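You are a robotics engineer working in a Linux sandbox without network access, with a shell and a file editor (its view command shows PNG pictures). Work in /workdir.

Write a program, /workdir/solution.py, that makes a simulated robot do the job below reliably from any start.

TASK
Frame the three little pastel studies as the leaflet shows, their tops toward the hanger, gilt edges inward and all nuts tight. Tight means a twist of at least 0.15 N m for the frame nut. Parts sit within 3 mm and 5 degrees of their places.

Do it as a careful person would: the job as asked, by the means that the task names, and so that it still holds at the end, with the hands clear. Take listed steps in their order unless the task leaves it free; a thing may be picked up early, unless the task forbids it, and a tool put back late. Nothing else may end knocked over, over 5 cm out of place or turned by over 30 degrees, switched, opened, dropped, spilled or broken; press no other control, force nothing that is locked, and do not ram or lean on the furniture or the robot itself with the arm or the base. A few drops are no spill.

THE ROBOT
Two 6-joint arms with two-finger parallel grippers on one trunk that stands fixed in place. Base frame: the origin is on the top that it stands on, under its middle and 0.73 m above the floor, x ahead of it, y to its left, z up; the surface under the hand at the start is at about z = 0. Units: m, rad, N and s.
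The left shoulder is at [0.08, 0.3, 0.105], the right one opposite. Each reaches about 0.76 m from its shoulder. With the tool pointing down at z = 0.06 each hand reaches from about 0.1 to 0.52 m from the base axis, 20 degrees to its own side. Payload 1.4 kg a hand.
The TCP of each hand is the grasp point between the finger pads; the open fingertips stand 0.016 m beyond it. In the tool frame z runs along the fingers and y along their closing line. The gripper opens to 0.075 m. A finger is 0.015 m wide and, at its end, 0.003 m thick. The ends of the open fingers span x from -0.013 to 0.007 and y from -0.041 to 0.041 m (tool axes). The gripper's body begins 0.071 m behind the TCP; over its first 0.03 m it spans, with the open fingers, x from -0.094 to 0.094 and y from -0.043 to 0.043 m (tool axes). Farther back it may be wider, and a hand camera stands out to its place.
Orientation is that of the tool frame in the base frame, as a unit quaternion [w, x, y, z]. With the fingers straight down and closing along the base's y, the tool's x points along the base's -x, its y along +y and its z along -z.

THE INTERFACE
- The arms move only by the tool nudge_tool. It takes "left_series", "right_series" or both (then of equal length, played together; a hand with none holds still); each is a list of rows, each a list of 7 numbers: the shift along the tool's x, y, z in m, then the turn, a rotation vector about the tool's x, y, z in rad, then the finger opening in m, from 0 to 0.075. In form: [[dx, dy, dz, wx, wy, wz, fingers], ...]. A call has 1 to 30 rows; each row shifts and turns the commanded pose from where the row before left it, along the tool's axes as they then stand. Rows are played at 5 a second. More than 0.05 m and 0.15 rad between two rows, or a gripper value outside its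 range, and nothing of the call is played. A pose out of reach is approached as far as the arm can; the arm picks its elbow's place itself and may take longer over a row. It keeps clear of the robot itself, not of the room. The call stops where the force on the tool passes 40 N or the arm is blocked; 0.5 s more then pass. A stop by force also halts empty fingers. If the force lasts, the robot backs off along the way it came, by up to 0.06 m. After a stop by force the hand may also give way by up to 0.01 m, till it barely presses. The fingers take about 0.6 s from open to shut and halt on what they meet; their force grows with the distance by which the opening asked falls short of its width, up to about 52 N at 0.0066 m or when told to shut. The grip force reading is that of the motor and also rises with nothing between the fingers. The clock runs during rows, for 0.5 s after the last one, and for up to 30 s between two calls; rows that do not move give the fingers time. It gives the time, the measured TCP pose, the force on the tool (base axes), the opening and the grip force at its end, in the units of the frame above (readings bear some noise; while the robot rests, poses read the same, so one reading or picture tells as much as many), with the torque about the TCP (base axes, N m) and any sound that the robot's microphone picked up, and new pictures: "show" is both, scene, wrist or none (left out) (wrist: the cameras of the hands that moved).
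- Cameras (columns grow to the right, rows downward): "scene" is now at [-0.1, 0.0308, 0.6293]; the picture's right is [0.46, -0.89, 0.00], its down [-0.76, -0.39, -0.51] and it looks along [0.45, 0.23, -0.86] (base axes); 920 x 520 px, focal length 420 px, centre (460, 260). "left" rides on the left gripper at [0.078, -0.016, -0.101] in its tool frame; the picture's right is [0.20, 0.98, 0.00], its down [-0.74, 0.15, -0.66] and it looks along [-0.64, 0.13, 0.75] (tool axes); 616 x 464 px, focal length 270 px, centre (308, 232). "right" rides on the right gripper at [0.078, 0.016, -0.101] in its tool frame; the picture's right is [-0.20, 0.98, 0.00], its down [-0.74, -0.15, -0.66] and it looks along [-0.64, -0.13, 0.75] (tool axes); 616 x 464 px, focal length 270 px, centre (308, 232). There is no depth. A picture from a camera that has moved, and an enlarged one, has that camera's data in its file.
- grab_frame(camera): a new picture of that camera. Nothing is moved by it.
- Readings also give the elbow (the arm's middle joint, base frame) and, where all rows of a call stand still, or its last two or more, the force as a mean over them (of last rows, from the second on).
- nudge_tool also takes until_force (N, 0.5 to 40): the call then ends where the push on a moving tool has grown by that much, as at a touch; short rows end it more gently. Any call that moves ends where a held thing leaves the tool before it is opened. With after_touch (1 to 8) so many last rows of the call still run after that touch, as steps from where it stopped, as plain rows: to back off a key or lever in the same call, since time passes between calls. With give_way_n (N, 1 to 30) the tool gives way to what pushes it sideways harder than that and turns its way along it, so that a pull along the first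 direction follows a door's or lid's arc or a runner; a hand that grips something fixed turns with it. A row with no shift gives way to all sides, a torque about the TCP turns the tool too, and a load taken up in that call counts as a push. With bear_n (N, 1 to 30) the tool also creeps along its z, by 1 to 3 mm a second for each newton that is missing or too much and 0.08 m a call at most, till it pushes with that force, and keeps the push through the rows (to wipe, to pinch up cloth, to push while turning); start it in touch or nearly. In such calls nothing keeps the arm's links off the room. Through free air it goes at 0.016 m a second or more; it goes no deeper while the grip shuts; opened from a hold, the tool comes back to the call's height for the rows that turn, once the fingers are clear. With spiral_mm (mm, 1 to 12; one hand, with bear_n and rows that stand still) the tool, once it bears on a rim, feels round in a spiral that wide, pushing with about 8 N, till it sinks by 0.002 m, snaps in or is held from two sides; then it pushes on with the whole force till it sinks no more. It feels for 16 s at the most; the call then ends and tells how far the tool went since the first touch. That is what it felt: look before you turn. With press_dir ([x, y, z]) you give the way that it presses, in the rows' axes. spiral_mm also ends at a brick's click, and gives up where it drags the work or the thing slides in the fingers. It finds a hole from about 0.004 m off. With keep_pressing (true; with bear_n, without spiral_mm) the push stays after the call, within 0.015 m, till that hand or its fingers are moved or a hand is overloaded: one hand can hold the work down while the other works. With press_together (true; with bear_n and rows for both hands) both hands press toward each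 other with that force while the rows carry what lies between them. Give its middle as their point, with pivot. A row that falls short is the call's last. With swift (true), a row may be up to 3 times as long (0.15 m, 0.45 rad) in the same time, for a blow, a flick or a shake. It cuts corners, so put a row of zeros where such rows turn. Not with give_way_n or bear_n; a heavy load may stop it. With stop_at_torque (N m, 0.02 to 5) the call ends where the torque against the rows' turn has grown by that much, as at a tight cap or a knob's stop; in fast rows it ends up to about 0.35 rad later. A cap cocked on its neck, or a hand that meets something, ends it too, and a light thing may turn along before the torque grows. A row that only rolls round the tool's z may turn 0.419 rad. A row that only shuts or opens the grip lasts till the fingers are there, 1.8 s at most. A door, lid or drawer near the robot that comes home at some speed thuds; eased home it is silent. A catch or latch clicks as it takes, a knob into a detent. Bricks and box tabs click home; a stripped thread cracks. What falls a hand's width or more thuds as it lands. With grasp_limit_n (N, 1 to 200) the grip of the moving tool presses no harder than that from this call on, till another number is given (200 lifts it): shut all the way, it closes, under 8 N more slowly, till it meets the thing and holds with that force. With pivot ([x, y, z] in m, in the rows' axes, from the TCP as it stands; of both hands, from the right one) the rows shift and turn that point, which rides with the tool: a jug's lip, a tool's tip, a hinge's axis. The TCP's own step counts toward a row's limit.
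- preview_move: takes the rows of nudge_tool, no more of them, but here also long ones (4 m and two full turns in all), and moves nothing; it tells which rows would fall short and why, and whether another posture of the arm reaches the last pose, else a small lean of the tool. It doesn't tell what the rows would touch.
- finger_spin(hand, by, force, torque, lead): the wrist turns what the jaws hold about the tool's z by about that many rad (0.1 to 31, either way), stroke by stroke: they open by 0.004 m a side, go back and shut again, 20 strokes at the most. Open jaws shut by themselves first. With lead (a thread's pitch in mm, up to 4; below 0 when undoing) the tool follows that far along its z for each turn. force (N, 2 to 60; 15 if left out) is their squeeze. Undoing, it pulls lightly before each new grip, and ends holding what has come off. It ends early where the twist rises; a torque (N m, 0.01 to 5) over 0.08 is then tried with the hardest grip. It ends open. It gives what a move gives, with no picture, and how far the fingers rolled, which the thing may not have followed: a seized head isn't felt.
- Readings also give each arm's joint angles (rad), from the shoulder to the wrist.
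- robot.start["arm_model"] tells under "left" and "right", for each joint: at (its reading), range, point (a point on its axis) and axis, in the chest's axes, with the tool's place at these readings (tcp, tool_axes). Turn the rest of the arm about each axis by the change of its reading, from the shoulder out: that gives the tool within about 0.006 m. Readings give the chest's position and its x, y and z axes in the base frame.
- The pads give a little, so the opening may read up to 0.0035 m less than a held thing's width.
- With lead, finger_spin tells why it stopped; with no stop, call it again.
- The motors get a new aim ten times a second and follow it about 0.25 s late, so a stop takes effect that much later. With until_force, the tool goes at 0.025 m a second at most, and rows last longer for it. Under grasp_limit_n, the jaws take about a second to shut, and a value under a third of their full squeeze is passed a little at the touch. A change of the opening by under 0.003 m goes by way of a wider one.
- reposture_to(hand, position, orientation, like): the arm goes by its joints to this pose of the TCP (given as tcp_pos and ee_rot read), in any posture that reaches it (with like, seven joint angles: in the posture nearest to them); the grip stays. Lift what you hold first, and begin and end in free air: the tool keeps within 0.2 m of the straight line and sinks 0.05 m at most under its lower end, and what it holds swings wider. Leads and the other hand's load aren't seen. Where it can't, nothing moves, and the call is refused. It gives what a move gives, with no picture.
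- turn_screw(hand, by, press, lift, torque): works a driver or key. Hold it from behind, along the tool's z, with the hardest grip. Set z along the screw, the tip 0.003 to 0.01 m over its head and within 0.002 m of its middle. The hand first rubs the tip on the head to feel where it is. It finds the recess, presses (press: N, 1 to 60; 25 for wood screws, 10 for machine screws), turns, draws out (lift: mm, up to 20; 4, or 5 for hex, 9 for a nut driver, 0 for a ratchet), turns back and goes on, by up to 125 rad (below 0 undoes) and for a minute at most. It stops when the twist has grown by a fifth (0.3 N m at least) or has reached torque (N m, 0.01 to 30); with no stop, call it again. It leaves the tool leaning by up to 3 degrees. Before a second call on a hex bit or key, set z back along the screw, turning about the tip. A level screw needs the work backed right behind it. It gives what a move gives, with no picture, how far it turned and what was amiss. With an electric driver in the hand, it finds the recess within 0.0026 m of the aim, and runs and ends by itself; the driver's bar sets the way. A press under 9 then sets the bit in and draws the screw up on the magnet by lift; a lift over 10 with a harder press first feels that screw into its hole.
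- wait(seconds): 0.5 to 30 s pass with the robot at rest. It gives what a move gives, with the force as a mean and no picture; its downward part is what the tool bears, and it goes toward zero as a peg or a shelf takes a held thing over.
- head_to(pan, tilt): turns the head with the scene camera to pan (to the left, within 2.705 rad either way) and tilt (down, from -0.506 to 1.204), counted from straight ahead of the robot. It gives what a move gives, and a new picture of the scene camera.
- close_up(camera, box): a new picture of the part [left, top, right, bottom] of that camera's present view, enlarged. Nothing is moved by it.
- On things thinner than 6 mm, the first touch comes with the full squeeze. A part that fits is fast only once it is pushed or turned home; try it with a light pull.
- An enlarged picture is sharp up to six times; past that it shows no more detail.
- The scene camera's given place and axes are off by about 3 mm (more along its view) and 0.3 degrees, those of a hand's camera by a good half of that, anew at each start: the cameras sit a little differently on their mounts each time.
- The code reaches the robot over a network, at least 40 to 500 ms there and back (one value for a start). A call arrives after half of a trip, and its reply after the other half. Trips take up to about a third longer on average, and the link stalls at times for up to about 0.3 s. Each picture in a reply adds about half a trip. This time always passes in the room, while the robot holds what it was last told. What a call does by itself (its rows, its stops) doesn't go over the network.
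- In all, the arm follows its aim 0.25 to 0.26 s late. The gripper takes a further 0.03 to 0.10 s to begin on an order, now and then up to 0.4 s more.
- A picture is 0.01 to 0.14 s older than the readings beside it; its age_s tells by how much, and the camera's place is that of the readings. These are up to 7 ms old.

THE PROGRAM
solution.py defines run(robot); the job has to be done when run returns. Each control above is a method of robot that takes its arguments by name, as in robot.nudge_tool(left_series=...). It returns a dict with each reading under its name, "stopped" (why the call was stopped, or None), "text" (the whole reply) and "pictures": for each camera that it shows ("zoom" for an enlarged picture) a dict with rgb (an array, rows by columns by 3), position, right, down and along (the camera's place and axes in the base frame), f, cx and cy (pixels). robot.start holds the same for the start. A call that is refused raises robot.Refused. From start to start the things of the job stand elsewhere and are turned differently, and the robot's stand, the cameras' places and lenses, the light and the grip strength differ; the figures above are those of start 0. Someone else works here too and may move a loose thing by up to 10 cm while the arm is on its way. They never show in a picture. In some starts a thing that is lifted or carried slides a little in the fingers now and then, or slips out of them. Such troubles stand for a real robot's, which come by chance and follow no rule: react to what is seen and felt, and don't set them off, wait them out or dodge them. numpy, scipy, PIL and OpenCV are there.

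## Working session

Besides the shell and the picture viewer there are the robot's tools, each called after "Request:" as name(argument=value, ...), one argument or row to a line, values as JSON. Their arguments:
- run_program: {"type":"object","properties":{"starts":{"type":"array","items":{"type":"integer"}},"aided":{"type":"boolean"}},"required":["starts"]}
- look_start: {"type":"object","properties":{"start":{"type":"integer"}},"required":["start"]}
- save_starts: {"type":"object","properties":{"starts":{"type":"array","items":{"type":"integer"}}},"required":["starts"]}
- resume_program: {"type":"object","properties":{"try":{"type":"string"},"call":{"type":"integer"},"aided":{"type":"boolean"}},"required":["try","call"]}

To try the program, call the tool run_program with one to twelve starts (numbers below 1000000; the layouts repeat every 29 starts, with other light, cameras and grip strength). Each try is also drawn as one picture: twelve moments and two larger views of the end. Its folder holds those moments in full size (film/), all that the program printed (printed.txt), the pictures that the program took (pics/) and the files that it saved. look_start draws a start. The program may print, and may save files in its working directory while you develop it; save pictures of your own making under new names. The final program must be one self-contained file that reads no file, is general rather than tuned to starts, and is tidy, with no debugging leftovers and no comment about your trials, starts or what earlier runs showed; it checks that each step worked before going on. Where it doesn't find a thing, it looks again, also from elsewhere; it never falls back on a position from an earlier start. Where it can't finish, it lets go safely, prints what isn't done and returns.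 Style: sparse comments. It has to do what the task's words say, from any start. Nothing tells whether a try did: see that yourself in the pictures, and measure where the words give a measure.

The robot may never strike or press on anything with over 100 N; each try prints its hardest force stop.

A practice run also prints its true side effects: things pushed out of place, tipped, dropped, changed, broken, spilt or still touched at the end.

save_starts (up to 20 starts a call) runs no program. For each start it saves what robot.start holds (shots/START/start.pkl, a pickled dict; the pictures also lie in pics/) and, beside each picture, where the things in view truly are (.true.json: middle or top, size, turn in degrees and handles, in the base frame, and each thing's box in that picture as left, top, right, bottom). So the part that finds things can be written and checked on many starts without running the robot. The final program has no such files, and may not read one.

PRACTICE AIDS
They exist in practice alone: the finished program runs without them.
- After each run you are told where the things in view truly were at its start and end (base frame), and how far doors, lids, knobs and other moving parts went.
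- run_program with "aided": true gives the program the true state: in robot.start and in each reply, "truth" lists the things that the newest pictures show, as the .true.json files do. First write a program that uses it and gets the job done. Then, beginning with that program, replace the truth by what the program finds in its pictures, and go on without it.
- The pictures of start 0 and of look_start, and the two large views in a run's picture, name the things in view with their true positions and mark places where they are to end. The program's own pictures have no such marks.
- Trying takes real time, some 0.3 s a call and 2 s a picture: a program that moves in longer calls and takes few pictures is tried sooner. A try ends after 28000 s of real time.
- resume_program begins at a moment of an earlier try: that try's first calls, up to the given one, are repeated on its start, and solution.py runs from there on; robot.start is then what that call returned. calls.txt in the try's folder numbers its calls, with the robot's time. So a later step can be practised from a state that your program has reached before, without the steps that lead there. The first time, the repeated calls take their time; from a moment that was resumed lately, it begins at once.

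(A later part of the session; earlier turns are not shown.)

```bash
cd /workdir; cat src/d_arm.py src/e_room.py src/f_find.py src/g_hand.py
```

```text
# ---------------------------------------------------------------- the arm's geometry

JOINTS = [0, 1, 3, 4, 5, 6]
# Balls round the hand's camera and body (middle, radius) that the upper arm's axis has to stay out of.
KEEP_OUT = np.array([[61, -25, -128, 72], [-28, -6, -69, 88]]) * MM


def spin(axis, a):
    """Rotations by the angles a about a coordinate axis."""
    a = np.asarray(a, float)
    i, j = (axis + 1) % 3, (axis + 2) % 3
    R = np.zeros(a.shape + (3, 3))
    R[..., axis, axis] = 1
    R[..., i, i] = R[..., j, j] = np.cos(a)
    R[..., j, i], R[..., i, j] = np.sin(a), -np.sin(a)
    return R


class Chain:
    """Closed-form kinematics, for one pose or for arrays of them."""

    def __init__(self, start):
        model = start['arm_model']['left']
        at, points = np.array(model['at'])[JOINTS], np.array(model['point'])[JOINTS]
        self.low, self.high = np.array(model['range'])[JOINTS].T
        self.foot = np.r_[points[0, :2], points[1, 2]] + start['chest position']
        self.hip = norm(points[1, :2] - points[0, :2])
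        self.upper, self.fore = norm(points[2] - points[1]), norm(points[3] - points[2])
        self.bend = np.arccos((points[3, 2] - points[2, 2]) / self.fore) - at[1] - at[2]
        link = spin(2, -at[0]) @ spin(1, at[1:4].sum()) @ UP
        self.wrist = (points[4] - points[3]) @ link
        self.hand = np.array(model['tool_axes']) @ (model['tcp'] - points[3] - self.wrist * link) * [1, 0, 1]

    def points(self, q):
        """Shoulder, elbow, wrist bend and wrist centre."""
        q = np.asarray(q, float)
        out = spin(2, -q[..., 0])[..., 0]
        slopes = (np.pi / 2 + 0 * q[..., 1], q[..., 1], q[..., 1] + q[..., 2] + self.bend, q[..., 1:4].sum(-1))
        links = [length * (np.sin(a)[..., None] * out + np.cos(a)[..., None] * UP)
                 for length, a in zip((self.hip, self.upper, self.fore, self.wrist), slopes)]
        return self.foot + np.cumsum(links, 0)

    def pose(self, q):
        q = np.asarray(q, float)
        M = np.zeros(q.shape[:-1] + (4, 4))
        R = spin(2, -q[..., 0]) @ spin(1, q[..., 1:4].sum(-1)) @ spin(0, np.pi / 2 - q[..., 4]) @ spin(2, -q[..., 5])
        M[..., :3, :3], M[..., :3, 3], M[..., 3, 3] = R, self.points(q)[3] + R @ self.hand, 1
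        return M

    def joints(self, M):
        """The angles for M, and by how much the arm could still stretch (below zero: out of reach)."""
        R = M[..., :3, :3]
        centre = M[..., :3, 3] - R @ self.hand - self.foot
        swing = np.arctan2(centre[..., 1], centre[..., 0])
        R = spin(2, -swing) @ R
        slope = np.arctan2(-R[..., 0, 2], -R[..., 2, 2]) + np.pi
        r = norm(centre[..., :2]) - self.hip - self.wrist * np.sin(slope)
        z = centre[..., 2] - self.wrist * np.cos(slope)
        far = np.hypot(r, z)
        elbow = np.arccos(np.clip((far ** 2 - self.upper ** 2 - self.fore ** 2) / (2 * self.upper * self.fore), -1, 1))
        lift = np.arctan2(r, z) - np.arctan2(self.fore * np.sin(elbow), self.upper + self.fore * np.cos(elbow))
        elbow = elbow - self.bend
        q = np.stack([-swing, lift, elbow, slope - lift - elbow, np.pi / 2 + np.arcsin(np.clip(R[..., 1, 2], -1, 1)),
                      -np.arctan2(R[..., 1, 0], R[..., 1, 1])], -1)
        return q, self.upper + self.fore - far

    def stretch(self, q):
        elbow = np.maximum(q[..., 2] + self.bend, 0)
        return self.upper + self.fore - np.sqrt(self.upper ** 2 + self.fore ** 2 + 2 * self.upper * self.fore * np.cos(elbow))

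    def within(self, q):
        """The nearest angles that keep off the stops and leave the elbow bent."""
        q = np.clip(q, self.low + 1 * DEG, self.high - 1 * DEG)
        q[2] = max(q[2], 10 * DEG - self.bend)
        return q

    def room(self, q):
        """The angle that is left to the nearest stop."""
        return np.minimum(q - self.low, self.high - q).min(-1)

    def elbow_room(self, q):
        """How far the hand keeps off the upper arm."""
        shoulder, elbow = self.points(q)[:2, ..., None, :]
        X, axis = spread_over(self.pose(q), KEEP_OUT[:, :3]) - shoulder, unit(elbow - shoulder)
        foot = np.clip((X * axis).sum(-1, keepdims=True), 0, self.upper) * axis
        return (norm(X - foot) - KEEP_OUT[:, 3]).min(-1)
# ---------------------------------------------------------------- clearances

def skin(solids, step):
    """Points spread over the faces of the solids."""
    points = []
    for solid in solids:
        for a, b, c in solid.corners[ConvexHull(solid.corners).simplices]:
            n = int(max(norm(b - a), norm(c - a), norm(c - b)) / step * 1.5) + 1
            points += [a + ((b - a) * i + (c - a) * j) / n for i in range(n + 1) for j in range(n + 1 - i)]
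    points = np.vstack([s.corners for s in solids] + [points])
    corners = sum(len(s.corners) for s in solids)
    first = np.unique(np.rint(points / step), axis=0, return_index=True)[1]
    return points[np.union1d(first, np.arange(corners))]


@functools.lru_cache(None)
def hand_skin(opening_mm):
    """The finger ends, and the rest of the hand."""
    wedges = skin(fingers(opening_mm * MM)[:2], 5 * MM)
    near = wedges[:, 2] > -15 * MM
    return wedges[near], np.vstack([wedges[~near][::2], skin(fingers(opening_mm * MM)[2:] + [PALM, LENS, STRUT, WRIST], 12 * MM)])


@functools.lru_cache(None)
def part_skin(shape):
    return skin(shape.solids, 8 * MM)


def spread_over(poses, X):
    """The points X as carried by each of the poses."""
    return X @ np.swapaxes(poses[..., :3, :3], -1, -2) + poses[..., None, :3, 3]


class Relief:
    """The height of everything on the table, widened by a small and by a large margin."""
    CELL, CORNER, SIZE = 2 * MM, np.array([-0.15, -0.35]), (620, 520)

    def __init__(self, bodies, foot):
        top = np.full(self.SIZE, MAT, np.float32)
        for b in bodies:
            for solid in b.shape.solids:
                self.stamp(top, b.pose, solid)
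        self.stamp(top, flat(*foot[:2], 0), post(0, 0, 42, (0, 100), 12))
        disc = lambda n: cv2.getStructuringElement(cv2.MORPH_ELLIPSE, (n, n))
        self.fine, self.wide = cv2.dilate(top, disc(3)), cv2.dilate(top, disc(9))

    def stamp(self, top, pose, solid):
        corners = carry(pose, solid.corners)
        cells = np.rint((corners[:, :2] - self.CORNER) / self.CELL).astype(np.int32)
        low, high = np.maximum(cells.min(0), 0), np.minimum(cells.max(0) + 1, self.SIZE)
        if (high <= low).any():
            return
        mask = np.zeros(high - low, np.uint8)
        cv2.fillConvexPoly(mask, cv2.convexHull(np.ascontiguousarray((cells - low)[:, ::-1], np.int32)), 1)
        x, y = np.meshgrid(*(np.arange(low[k], high[k]) * self.CELL + self.CORNER[k] for k in (0, 1)), indexing='ij')
        height = np.full(mask.shape, corners[:, 2].max())
        for n, d in zip(solid.planes[:, :3] @ pose[:3, :3].T, solid.planes[:, 3]):
            if n[2] > 0.3:
                height = np.minimum(height, (n @ pose[:3, 3] - d - n[0] * x - n[1] * y) / n[2])
        area = top[low[0]:high[0], low[1]:high[1]]
        np.maximum(area, height * mask, out=area, casting='unsafe')

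    def above(self, X, wide=True):
        """How far the lowest of the points X (last but one axis) is over the relief."""
        cells = np.clip(((X[..., :2] - self.CORNER) / self.CELL + 0.5).astype(int), 0, np.array(self.SIZE) - 1)
        return (X[..., 2] - (self.wide if wide else self.fine)[cells[..., 0], cells[..., 1]]).min(-1)

    def hand(self, poses, opening):
        """The clearances of the finger ends and of the rest of the hand."""
        tips, rest = hand_skin(int(round(opening / MM)))
        return self.above(spread_over(poses, tips), False), self.above(spread_over(poses, rest))
# ---------------------------------------------------------------- finding parts anywhere on the table

# Mean colours of each study in five bands from its top down, in percent of the back's white.
PAINTINGS = {'hill': [[64, 74, 96], [73, 77, 92], [59, 62, 65], [77, 79, 56], [80, 80, 56]],
             'birch': [[100, 84, 54], [101, 84, 52], [80, 72, 56], [69, 62, 56], [80, 57, 42]],
             'pear': [[50, 43, 54], [50, 44, 54], [63, 61, 50], [89, 90, 78], [95, 94, 100]]}
BANDS = np.array([[[x, y, 15] for x in (-18, -6, 6, 18)] for y in (-34, -17, 0, 17, 34)]) * MM
TABLE = (0.06, 0.9), (-0.18, 0.44)


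class Overhead:
    """The views as seen from straight above, level by level."""
    CELL, TURNS, PAD = 2 * MM, 16, 140

    def __init__(self, views, bodies):
        self.views, self.levels, self.maps = views, {}, {}
        self.axes = [np.arange(a, b, self.CELL) for a, b in TABLE]
        self.grid = np.stack(np.meshgrid(*self.axes, indexing='ij'), -1)
        self.bodies = bodies

    def level(self, z):
        """Colours on the plane at height z, and where they are known."""
        if z not in self.levels:
            X = np.dstack([self.grid, np.full(self.grid.shape[:2], z)])
            rgb, known = np.zeros(X.shape, np.float32), np.zeros(X.shape[:2], bool)
            for view in sorted(self.views, key=lambda v: -v.f):
                new = view.inside(X) & ~known
                rgb[new] = np.mean([view.colours(view.project(X + [a, b, 0])) for a in both(0.5 * MM)
                                    for b in both(0.5 * MM)], 0)[new]
                known |= new
            coarse = X[::2, ::2].reshape(-1, 3)
            open_ = np.any([v.clear(coarse, self.bodies) for v in self.views], 0).reshape(X[::2, ::2].shape[:2])
            self.levels[z] = rgb, known & open_.repeat(2, 0).repeat(2, 1)[:len(X), :X.shape[1]]
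        return self.levels[z]

    def edges(self, z, colour, k):
        """Per cell, 0 to 100: how clearly colour rises near it in the direction k."""
        key = z, tuple(colour), k
        if key not in self.maps:
            rgb, known = self.level(z)
            tone, a = rgb @ colour.astype(np.float32), k * 2 * np.pi / self.TURNS
            gx, gy = np.gradient(tone)
            rise = np.maximum(gx * np.cos(a) + gy * np.sin(a) - 0.8 * np.abs(gy * np.cos(a) - gx * np.sin(a)), 0)
            near = cv2.dilate(np.where(known, 100 * rise / (rise + 6), 0).astype(np.uint8), np.ones((3, 3)))
            self.maps[key] = np.pad(np.where(known, near, 25), self.PAD)
        return self.maps[key]

    def window(self, padded, p):
        i, j = np.rint(p[:2] / self.CELL).astype(int) + self.PAD
        return padded[i:i + self.grid.shape[0], j:j + self.grid.shape[1]]

    def edge_score(self, shape, z, yaw):
        use = shape.colour.any(1) & (np.abs(shape.along[:, 2]) < 0.1) & (shape.n1[:, 2] + shape.n2[:, 2] >= 0)
        use &= (shape.p[:, 2] > 3.5 * MM) | (shape is GLAZING) | (shape is LEAFLET)
        index = np.flatnonzero(use)
        R, total = about_z(yaw), np.zeros(self.grid.shape[:2], np.float32)
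        index = index[::len(index) // 90 + 1]
        for i in index:
            inward = R @ shape.inward[i]
            k = int(round(np.arctan2(inward[1], inward[0]) / (2 * np.pi) * self.TURNS)) % self.TURNS
            total += self.window(self.edges(round(z + shape.p[i, 2], 3), shape.colour[i], k), R @ shape.p[i])
        return total / len(index) / 100

    def paint_score(self, name, white, z, yaw):
        key = 'paint', z
        if key not in self.maps:
            rgb = cv2.GaussianBlur(self.level(round(z + STUDY.size[2], 3))[0], (0, 0), 2) * np.float32(100 / white)
            self.maps[key] = np.pad(rgb, ((self.PAD,) * 2, (self.PAD,) * 2, (0, 0)))
        misfit = 0
        for band, colour in zip(BANDS @ about_z(yaw).T, np.float32(PAINTINGS[name])):
            misfit = misfit + np.square(sum(self.window(self.maps[key], p) for p in band) / len(band) - colour)
        return 1 - np.sqrt(misfit.sum(2) / 15) / 30

    def peaks(self, score, z, step, turns, count):
        """The best poses by score(yaw), no two of them alike."""
        found = []
        for yaw in np.arange(0, turns, step):
            s = score(yaw)
            i, j = np.nonzero((s == cv2.dilate(s, np.ones((7, 7)))) & (s > 0.3))
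            found += [(s[i[k], j[k]], *self.grid[i[k], j[k]], yaw) for k in np.argsort(-s[i, j])[:count]]
        kept = []
        for s, x, y, yaw in sorted(found, reverse=True):
            if len(kept) < count and all(np.hypot(x - a, y - b) > 10 * MM or abs(wrap(yaw - c)) > 25 * DEG for a, b, c in kept):
                kept.append((x, y, yaw))
        return [flat(x, y, z, yaw) for x, y, yaw in kept]

    def guesses(self, body, z, white, count):
        shape = body.shape
        if shape is STUDY:
            return self.peaks(lambda yaw: self.paint_score(body.name, white, z, yaw), z, 10 * DEG, 2 * np.pi, count)
        turns = 0.01 if shape is NUT else np.pi if shape in (LONG_SPACER, SHORT_SPACER, GLAZING) else 2 * np.pi
        return self.peaks(lambda yaw: self.edge_score(shape, z, yaw), z, 8 * MM / shape.size[0], turns, count)


def colour_at(views, X, bodies):
    """The median colour of those points X that some view shows."""
    colours = [v.colours(v.project(X))[v.clear(X, bodies)] for v in views]
    colours = np.vstack(colours)
    return np.median(colours, 0) if len(colours) else None


def overlap(a, b):
    """The share of the smaller body's skin that lies inside the other."""
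    a, b = sorted((a, b), key=lambda body: body.shape.size.prod())
    X = carry(inv(b.pose) @ a.pose, part_skin(a.shape))
    return np.any([solid.distance(X) < 1 * MM for solid in b.shape.solids], 0).mean()


def merged(back, riders):
    """One shape for the back with the parts on it."""
    whole = Shape('back', *BACK.size / MM)
    places = [(b.shape, inv(back.pose) @ b.pose) for b in [back] + riders]
    whole.solids = [Solid(carry(M, solid.corners)) for shape, M in places if shape is not GLAZING for solid in shape.solids]
    for s, M in places:
        p, R = carry(M, s.p), M[:3, :3].T
        covered = np.any([solid.distance(p + 2 * MM * UP) < 0.5 * MM for solid in whole.solids], 0)
        whole.rows += list(np.c_[p, s.along @ R, s.inward @ R, s.colour, s.n1 @ R, s.n2 @ R, s.span, s.weight, s.flank][~covered])
    return whole.done()


def search(overhead, body, others, heights, white=None, count=8):
    """Poses of body that the views bear out, the most convincing first. Off its first height it may lie askew."""
    found = []
    for z in heights:
        for pose in overhead.guesses(body, z, white, count):
            trial = Body(body.shape, pose, body.name)
            trial.askew = z != heights[0]
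            if any(overlap(trial, b) > 0.3 for b in others):
                continue
            reach = (14 if body.shape in (STUDY, LEAFLET) or trial.askew else 6) * MM
            lift, lean = (5 * MM, 6 * DEG) if trial.askew else (1.5 * MM, 0.005 * DEG)
            fit(overhead.views, [trial], others + [trial], {trial: lying(reach / 2, reach / body.shape.size[0], lift, lean)},
                reach, 300)
            if trial.support > 0.6 and trial.seen > 0.12 * body.shape.weight.sum():
                found.append(trial)
    return sorted(found, key=lambda b: 0.05 * b.askew - b.support * b.seen / (b.seen + 10))
# ---------------------------------------------------------------- knowing and moving the hand

class Trouble(Exception):
    pass


def gaps(A, B):
    """gap for arrays of poses that differ little."""
    R = B[..., :3, :3] @ np.swapaxes(A[..., :3, :3], -1, -2)
    skew = (R - np.swapaxes(R, -1, -2))[..., [2, 0, 1], [1, 2, 0]] / 2
    return np.concatenate([B[..., :3, 3] - A[..., :3, 3], skew], -1)


class Calibration:
    """Learns where the hand truly is from its camera: joint offsets, a shift, and the camera's seat."""
    SIGMA = np.r_[np.array([1, 1.5, 1.5, 3.5, 3, 3]) * DEG, [20 * MM] * 3, [1.5 * MM] * 3, [0.2 * DEG] * 3]
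    PLAY = np.array([0.3, 0.6, 1.3, 0.9, 0.5, 0.7]) * DEG

    def __init__(self, chain, q):
        self.chain, self.x = chain, np.zeros(15)
        self.looks, self.miss, self.shyness = [], np.zeros(6), 4 * MM
        self.learn(q, chain.pose(q), loose(2.5 * MM, 30 * DEG))

    def model(self, x, q):
        M = self.chain.pose(q + x[:6])
        M[..., :3, 3] += x[6:9]
        return M @ frame(turn(x[12:]), x[9:12])

    def slopes(self, q):
        M = self.model(self.x, q)
        return np.stack([gaps(M, self.model(self.x + step, q)) for step in np.eye(15) * 1e-5], -1) / 1e-5

    def learn(self, q, pose, cov):
        self.looks.append((q, pose, np.linalg.inv(cov + loose(0.6 * MM, 0.15 * DEG))))
        qs, poses, weights = (np.array(column) for column in zip(*self.looks))
        crowd = np.exp(-norm(qs[:, None] - qs) ** 2 / 0.01).sum(1)
        for _ in range(4):
            J, miss = self.slopes(qs), gaps(self.model(self.x, qs), poses)
            surprise = np.einsum('ni,nij,nj->n', miss, weights, miss)
            W = weights / (crowd * np.sqrt(1 + surprise / 12))[:, None, None]
            self.cov = np.linalg.inv(np.einsum('nia,nij,njb->ab', J, W, J, optimize=True) + np.diag(self.SIGMA ** -2))
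            self.x = self.x + self.cov @ (np.einsum('nia,nij,nj->a', J, W, miss, optimize=True) - self.x / self.SIGMA ** 2)
        self.miss = gap(self.model(self.x, q), pose)
        self.miss *= min(1, 6 * MM / max(norm(self.miss[:3]), 1e-9))

    def near_miss(self, q):
        """What the model missed at the last look, as far as it still holds at q."""
        return self.miss * np.exp(-norm(q - self.looks[-1][0]) ** 2 / 0.5)

    def pose(self, q):
        return moved(self.model(self.x, q), self.near_miss(q))

    def offsets(self, q):
        """By how much the true joint angles differ from those read."""
        return self.chain.joints(self.model(self.x, q))[0] - q

    def doubt(self, q):
        J = self.slopes(q)
        return 2 * J @ self.cov @ J.T + J[:, :6] * self.PLAY ** 2 @ J[:, :6].T + loose(1.2 * MM, 0.3 * DEG)

    def solve(self, M):
        M = M @ inv(frame(turn(self.x[12:]), self.x[9:12]))
        M[..., :3, 3] -= self.x[6:9]
        q, stretch = self.chain.joints(M)
        return q - self.x[:6], np.minimum(stretch, self.chain.stretch(q - self.x[:6]))

    def joints(self, M):
        return self.solve(moved(M, -self.near_miss(self.solve(M)[0])))[0]

    def ease(self, M):
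        """For poses M: 1 well within reach, 0 at its limit, below 0 beyond."""
        q, stretch = self.solve(M)
        room = np.minimum(self.chain.room(q), self.chain.room(q + self.x[:6]))
        limits = (room - 2.5 * DEG) / (12 * DEG), (stretch - 4 * MM) / (25 * MM), self.elbow_room(q) / (20 * MM)
        return np.minimum(np.min(limits, 0), 1)

    def elbow_room(self, q):
        return self.chain.elbow_room(q + self.x[:6]) - self.shyness


class Hand:
    """The left arm. Its poses are true ones; q are joint angles as the motors read them."""

    def __init__(self, robot):
        self.robot, self.chain = robot, Chain(robot.start)
        self.note(robot.start)
        self.rebase()
        self.body, self.opening = Body(None, self.command, 'hand'), 75 * MM
        self.calibration = Calibration(self.chain, self.q)
        self.lens = inv(self.body.pose) @ camera_pose(robot.start['pictures']['left'])

    @property
    def pose(self):
        return self.body.pose

    def note(self, reply):
        read = self.chain.pose(np.array(reply['left_joint angles'])[JOINTS])
        read[:3, 3] = reply['left_tcp_pos']
        self.q = self.chain.joints(read)[0]
        self.width, self.force = reply['left_grip_width'], np.array(reply['left_force'])
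        self.torque = np.array(reply['left_ft_torque'])

    def update(self, reply):
        self.note(reply)
        self.body.pose = self.calibration.pose(self.q)
        return reply

    def play(self, path, opening=None, step=35 * MM, still=0, **options):
        """Commands the joint angles of path one after the other; returns why it stopped, if it did."""
        if opening is not None:
            self.opening = float(np.clip(opening, 0, 75 * MM))
        aims = [self.aim]
        for q, step in zip(path, np.broadcast_to(step, len(path))):
            q = self.chain.within(q)
            line = np.linspace(aims[-1], q, 9)
            d = gaps(self.chain.pose(line[:-1]), self.chain.pose(line[1:]))
            count = int(8 * max(norm(d[:, :3]).max() / step, norm(d[:, 3:]).max() / min(0.125, 5 * step))) + 1
            # The joints' offsets follow a change of posture only slowly.
            count = max(count, min(int(np.abs(np.diff(self.calibration.offsets(line), axis=0)).max() * 8 / DEG), 25))
            aims += list(np.linspace(aims[-1], q, count + 1)[1:])
        aims += aims[-1:] * still
        for k in range(1, len(aims), 30):
            rows = []
            for self.aim in aims[k:k + 30]:
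                M = inv(self.command) @ self.chain.pose(self.aim)
                row = np.r_[M[:3, 3], turn_of(M[:3, :3]), self.opening].round(4)
                self.command = self.command @ frame(turn(row[3:6]), row[:3])
                rows.append(row.tolist())
            reply = self.update(self.robot.nudge_tool(left_series=rows, **options))
            if reply['stopped'] or 'out of reach' in reply['text']:
                self.rebase()
                self.calibration.shyness += 4 * MM * ("robot's body" in reply['text'])
                return reply['stopped'] or 'out of reach'

    def rebase(self):
        self.aim, self.command, self.trim = self.q, self.chain.pose(self.q), np.zeros(6)

    def must(self, path, opening=None, **options):
        stop = self.play(path, opening, **options)
        if stop:
            raise Trouble(f'the arm stopped: {stop}')

    def go(self, poses, opening=None, **options):
        self.must([self.calibration.joints(M) + self.trim for M in poses], opening, **options)

    def grip(self, opening, **options):
        self.must([], opening, still=1, **options)

    def settle(self, goal, marks, tolerance, rise=0.0, calls=9):
        """Sinks by rise onto goal in short steps, trimming the aim till the points marks (in the hand) are there."""
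        for k in range(calls):
            left = max(rise - (k + 1) * 2 * MM, 0)
            q = self.calibration.joints(raised(goal, left))
            self.must([q + self.trim], step=10 * MM)
            self.trim = np.clip(self.trim + 0.6 * (q - self.q), -3 * DEG, 3 * DEG)
            miss = carry(self.pose, marks) - carry(goal, marks)
            if not left and norm(miss[:, :2]).max() < tolerance and np.abs(miss[:, 2]).max() < tolerance + 1 * MM:
                break
        return norm(miss[:, :2]).max()

    def lumps(self):
        """What of the arm may stand in a camera's way."""
        q = self.q + self.calibration.x[:6]
        centres = self.chain.points(q)
        centres = np.vstack([centres, centres[3] - 0.08 * (spin(2, -q[0]) @ spin(1, q[1:4].sum()))[:, 0]])
        ball = np.vstack([np.eye(3), -np.eye(3), unit(np.array(list(itertools.product(both(1), repeat=3)), float))])
        links = [Solid(np.vstack([a + ra * ball, b + rb * ball])) for a, b, ra, rb in
                 zip(centres, centres[1:], (0.05, 0.065, 0.05, 0.04), (0.065, 0.05, 0.05, 0.04))]
        return [(self.body, fingers(self.width) + [PALM, LENS, STRUT, WRIST], 6 * MM), (Body(None, np.eye(4)), links, 0.01)]
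```

```bash
cd /workdir; cat src/h_bench.py; cat dev/lib.py dev/lg.sh dev/t_plan.py dev/off.py dev/fake.py
```

```text
# ---------------------------------------------------------------- keeping track of the table

KIT = [(BACK, '')] + [(shape, '') for shape in (LONG_SPACER, LONG_MOULDING, SHORT_MOULDING, SHORT_SPACER) for _ in range(2)]
KIT += [(STUDY, name) for name in PAINTINGS] + [(GLAZING, '')] + [(NUT, '')] * 4
HEAD_VIEWS = [(0.25, 0.85), (0.1, 0.75), (0.45, 0.95)]
WHITE_SPOTS = np.array([[x, y, BOARD] for x in (-108, -37, 37, 108) for y in range(-50, 51, 10)]) * MM


class Bench:
    """Where everything is, as the head's and the hand's camera tell."""

    def __init__(self, robot):
        self.robot, self.hand = robot, Hand(robot)
        self.parts = [Body(shape, None, name) for shape, name in KIT]
        self.back, self.leaflet, self.rest = self.parts[0], Body(LEAFLET, None), Body(REST, None)
        self.head = self.wide = self.white = self.held = self.area = None
        self.parking = np.r_[-1.0, self.hand.q[1:]]

    def known(self, without=()):
        return [b for b in self.parts + [self.leaflet, self.rest] if b.local is not None and b not in without]

    def spare(self):
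        return [b for b in self.parts[1:] if not b.seated]

    def corners(self):
        return np.vstack([carry(b.pose, b.shape.corners) for b in self.parts])

    def agreement(self, body):
        return agreement([b for b in self.known() if b.rides(body)])

    def relief(self, *without):
        return Relief([b for b in self.known() if not any(b.rides(w) for w in without if w)], self.hand.chain.foot)

    def turn_head(self, pan, tilt):
        picture = self.robot.head_to(pan=pan, tilt=tilt)['pictures']['scene']
        self.head = Body(None, camera_pose(picture), 'head')
        self.wide = View(picture, self.head)

    def zoom(self, X, margin=12 * MM):
        """An enlarged picture of the points X by the head's camera."""
        uv = self.wide.project(np.vstack([X + margin * d for d in np.vstack([np.eye(3), -np.eye(3)])]))
        size = np.array(self.wide.rgb.shape[1::-1])
        half = size / 2 * np.clip((np.ptp(uv, axis=0) / size).max(), 1 / 6, 1)
        centre = np.clip((uv.min(0) + uv.max(0)) / 2, half, size - half)
        reply = self.robot.close_up(camera='scene', box=[int(v) for v in np.r_[centre - half, centre + half]])
        return View(reply['pictures']['zoom'], self.head, blockers=self.hand.lumps())

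    def wrist_view(self, picture=None):
        picture = picture or self.robot.grab_frame(camera='left')['pictures']['left']
        hand = self.hand
        return View(picture, hand.body, hand.lens, [(hand.body, fingers(hand.width) + [PALM], 2 * MM)])

    def tiles(self):
        (near, far), sides = TABLE
        cuts = np.linspace(near + 0.04, far - 0.02, 4)
        return [self.zoom(np.array([[x, y * 0.85, 0.02] for x in ends for y in sides])) for ends in zip(cuts, cuts[1:])]

    def find(self, views, wanted, rises=()):
        """Searches the whole table for the bodies wanted, also that much higher up; returns those that it doesn't find."""
        for b in wanted:
            b.parent = b.local = None
        overhead = Overhead(views, [b for b in [self.leaflet] if b.local is not None])
        for (shape, name), group in itertools.groupby(wanted, lambda b: (b.shape, b.name)):
            group = list(group)
            if shape is STUDY and self.white is None:
                continue
            heights = [MAT + REST.size[2] * (shape is GLAZING)] + [MAT + rise for rise in rises]
            for trial in search(overhead, group[0], self.known([self.rest]), heights, self.white, 6 + 2 * len(group)):
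                if group and all(overlap(trial, b) < 0.3 for b in self.known([self.rest])):
                    body = group.pop(0)
                    body.askew = trial.askew or abs(trial.pose[2, 3] - heights[0]) > 2.5 * MM
                    body.pose = trial.pose
            if shape is BACK and not group:
                self.white = colour_at(views, carry(self.back.pose, WHITE_SPOTS), [])
        return [b for b in wanted if b.local is None]

    def strays(self, views):
        """The loose things that the views don't show where they are thought to be."""
        things = [b for b in [self.back] + self.spare() if b.local is not None]
        before = [b.local for b in things]
        fit(views, self.known([self.leaflet]), self.known(), {b: lying(1.5 * MM, 0.7 * DEG) for b in things}, 4 * MM)
        for b, local in zip(things, before):
            b.local = local
        return [b for b in things for support, seen in [self.agreement(b)] if support < 0.5 and seen > 0.1 * b.shape.weight.sum()]

    def survey_again(self):
        """With the arm out of the way, searches for whatever is lost or has moved."""
        for attempt, (pan, tilt) in enumerate(HEAD_VIEWS[:1] + HEAD_VIEWS[::-1]):
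            if attempt:
                self.turn_head(pan, tilt)
            views = self.tiles()
            if attempt:
                fit(views, self.known([self.leaflet]), self.known(), {self.head: loose(4 * MM, 0.35 * DEG)}, 12 * MM, 1000)
            strays = self.strays(views)
            if self.back in strays:
                whole = Body(merged(self.back, [b for b in self.parts if b.seated]), None)
                found = search(Overhead(views, [self.leaflet]), whole, [self.leaflet], [MAT])
                self.back.pose = flat(*found[0].pose[:2, 3], MAT, yaw_of(found[0].pose)) if found else self.back.pose
                strays = self.strays(views)
            lost = [b for b in self.spare() if b in strays or b.local is None]
            missing = self.find(views, lost, np.array([10, 20, 33, 47]) * MM) + [self.back] * (self.back in strays)
            for b in lost:
                if b.local is not None and not b.askew:
                    b.local[2, 3] = MAT + REST.size[2] * (b.shape is GLAZING)
                    self.refit(b, lying(3 * MM, 1 * DEG), views, 5 * MM)
            if not missing:
                return
        raise Trouble('not found: ' + ', '.join(b.name for b in missing))

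    def first_survey(self):
        start_q, start_view = self.hand.q, self.wrist_view(self.robot.start['pictures']['left'])
        self.hand.play([self.parking])
        for pan, tilt in HEAD_VIEWS:
            self.turn_head(pan, tilt)
            views = self.tiles()
            missing = self.find([self.wide], [self.leaflet]) + self.find(views, self.parts)
            if not missing:
                break
        else:
            raise Trouble('not found: ' + ', '.join(b.name for b in missing))
        for b in self.parts:
            b.local[2, 3], b.askew = MAT + REST.size[2] * (b.shape is GLAZING), False
        priors = {b: lying(6 * MM, 2 * DEG) for b in self.parts}
        fit(views, self.parts, self.known(), {self.head: loose(4 * MM, 0.35 * DEG), **priors}, 5 * MM)
        fit([self.wide], [self.leaflet], [self.leaflet], {self.leaflet: lying(6 * MM, 1 * DEG)}, 12 * MM, 200)
        self.rest.pose = raised(next(b for b in self.parts if b.shape is GLAZING).pose, -REST.size[2])
        self.refit(self.rest, lying(4 * MM, 1.5 * DEG), views, 8 * MM)
        self.mark_area()
        q, self.hand.q = self.hand.q, start_q
        self.look(views=[start_view])
        self.hand.q = q
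        self.hand.body.pose = self.hand.calibration.pose(q)

    def mark_area(self):
        """The parts were laid out within a rectangle that is square to the leaflet; there is mat all over it."""
        axes = about_z(yaw_of(self.leaflet.pose))[:2, :2]
        corners = self.corners()[:, :2] @ axes
        self.area = axes, corners.min(0), corners.max(0)

    def inside(self, X):
        """How far the points X are within that rectangle."""
        axes, low, high = self.area
        return np.minimum(X[..., :2] @ axes - low, high - X[..., :2] @ axes).min(-1)

    def look(self, free=None, views=None):
        """Fits the hand, and the bodies in free {body: covariance}, to views; the first is by the hand's camera."""
        hand, free = self.hand, free or {}
        views = views or [self.wrist_view()]
        parts = self.known([self.leaflet])
        still = [b for b in parts if not b.rides(hand.body)]
        doubt = hand.calibration.doubt(hand.q)
        hand.body.pose = hand.calibration.pose(hand.q)
        reach = min(3.5 * np.sqrt(doubt[:3, :3].trace() / 3 + doubt[3:, 3:].trace() * 0.003), 35 * MM)
        cov = fit(views[:1], still, self.known(), {hand.body: doubt}, reach, int(reach / MM) ** 2 * 6)
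        if free:
            doubt = 25 * cov + loose(1 * MM, 0.3 * DEG)
            spread = max(np.sqrt(c[0, 0] + c[5, 5] * b.shape.size[0] ** 2 / 4) for b, c in free.items())
            reach = np.clip(2.5 * spread, 4 * MM, 30 * MM)
            cov = fit(views, parts, self.known(), {hand.body: doubt, **free}, reach, int(reach / MM) ** 2 * 10)
        support, seen = agreement(still)
        if support > 0.65 and seen > 25:
            hand.calibration.learn(hand.q, hand.pose, cov[:6, :6])
        hand.body.pose = hand.calibration.pose(hand.q)
        return support, cov

    def refit(self, body, doubt, views, reach):
        fit(views, [body], self.known(), {body: doubt}, reach, int(reach / MM) ** 2 * 10)

    def study(self, body, doubt):
        """Fits body to pictures by both cameras."""
        return self.look({body: doubt}, [self.wrist_view(), self.zoom(carry(body.pose, body.shape.corners))])
import glob, json, pickle, time
for _f in sorted(glob.glob('/workdir/src/[a-z]_*.py')):
    exec(compile(open(_f).read(),_f,'exec'))
from PIL import Image
np.set_printoptions(precision=4,suppress=True,linewidth=200)
def save(a,n='/tmp/m.png'): Image.fromarray(np.clip(a,0,255).astype(np.uint8)).save(n)
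def load(path):
    p=json.load(open(path.replace('.png','')+'.json')); p={k:(np.array(v) if isinstance(v,list) else v) for k,v in p.items()}
    p['rgb']=np.array(Image.open(path.replace('.png','')+'.png').convert('RGB')); return p
def draw(view,fitted,bodies,k=1,gamma=0.8):
    im=cv2.resize((255*(view.rgb/255.)**gamma).astype(np.uint8),None,fx=k,fy=k,interpolation=cv2.INTER_CUBIC)
    for b in fitted:
        e=edge_evidence(view,b,bodies,2*MM)
        if not e: continue
        uv=view.project(e['X']); ok=((e['strength']*np.exp(-0.5*(e['at']/1.3)**2)).max(1))>0.2
        for (u,v),o in zip(uv,ok): cv2.circle(im,(int(((u+.5)*k-.5)*16),int(((v+.5)*k-.5)*16)),14,(0,255,0) if o else (255,0,0),-1,cv2.LINE_AA,4)
    return im
SH={'frame back':BACK,'long spacer':LONG_SPACER,'short spacer':SHORT_SPACER,'long moulding':LONG_MOULDING,'short moulding':SHORT_MOULDING,'glazing sheet':GLAZING,'frame nut':NUT}
def truth_bodies(things):
    out=[]
    for t in things:
        s=SH.get(t['name'],STUDY if 'study' in t['name'] else None)
        if s is None: continue
        yaw=t['yaw']*DEG+(np.pi if s in (BACK,STUDY) else 0)
        M=flat(t['centre'][0],t['centre'][1],t['foot_top_z'][0],yaw)
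        if s is BACK: M=M@frame(None,[0,0.0115,0])
        out.append(Body(s,M,t['name']))
    return out
def qpose(r,h='left'):
    q=r[h+'_ee_rot']; return frame(Rotation.from_quat([q[1],q[2],q[3],q[0]]).as_matrix(),r[h+'_tcp_pos'])
def fmt(M): return '[%.1f %.1f %.1f | yaw %.2f lean %.2f]'%(*(M[:3,3]*1000),yaw_of(M)/DEG,lean_of(M)/DEG)
def fd(d): return '[%s | %s]'%(' '.join('%.1f'%(x*1000) for x in d[:3]),' '.join('%.2f'%(x/DEG) for x in d[3:]))
#!/bin/bash
grep -v '^ fit\|^      [a-z]' /workdir/runs/$1*/log.txt | cut -c1-${2:-220}
from fake import *
import sys, resource
job=offline(int(sys.argv[1]), eval(sys.argv[2]) if len(sys.argv)>2 else None); b=job.bench; plan=job.plan
lib.mm=lambda v:(np.asarray(v)*1000).round(1).tolist()
def place(slot,part,grip,pl):
    part.pose=b.back.pose@min(slot.poses,key=lambda M:norm(gap(M,pl))); part.attach(b.back); slot.part=part; part.seated=True
def slide(load,part,grip,end): load.pose=end
def rake(nut,poke,stroke): nut.pose=moved(nut.pose,stroke)
def tighten(slot,way): slot.tight=True
job.place,job.slide,job.rake,job.tighten=place,slide,rake,tighten
t00=time.time()
for it in range(45):
    if all(s.done for s in job.slots): print('DONE',it); break
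    t0=time.time()
    try: job.next_step()
    except Trouble as t: print('STUCK',t); break
    if time.time()-t0>2: print('   %.1fs'%(time.time()-t0))
print('total %.0fs, %d MB'%(time.time()-t00,resource.getrusage(resource.RUSAGE_SELF).ru_maxrss/1024))
from lib import *
import lib
lib.log=print
SHAPES={s.name:s for s in (BACK,STUDY,GLAZING,NUT,LEAFLET,REST,LONG_SPACER,SHORT_SPACER,LONG_MOULDING,SHORT_MOULDING)}
def restore(path):
    class U(pickle.Unpickler):
        def persistent_load(s,i): return None if i=='robot' else SHAPES[i]
    job=U(open(path,'rb')).load(); c=job.hand.calibration
    if not hasattr(c,'shyness'): c.shyness=4*MM
    return job
"""offline: planning from a saved start"""
from lib import *
import lib
lib.log=print
def offline(s=0,x=None):
    class R: start=pickle.load(open(f'/workdir/shots/{s}/start.pkl','rb'))
    job=Job(R); b=job.bench
    t=json.load(open(f'/workdir/shots/{s}/pics/000_scene.true.json'))['things']; B=truth_bodies(t)
    back=B[0].pose
    B.append(Body(NUT,back@flat(-0.235,0.162,0)))
    for p in b.parts:
        o=next(o for o in B if o.shape is p.shape and (p.shape is not STUDY or p.name in o.name)); B.remove(o); p.pose=o.pose
    b.leaflet.pose=back@flat(-0.056,-0.157,0); b.rest.pose=raised(b.parts[12].pose,-0.026)
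    b.mark_area()
    if x is not None: b.hand.calibration.x[:len(x)]=x
    return job
```

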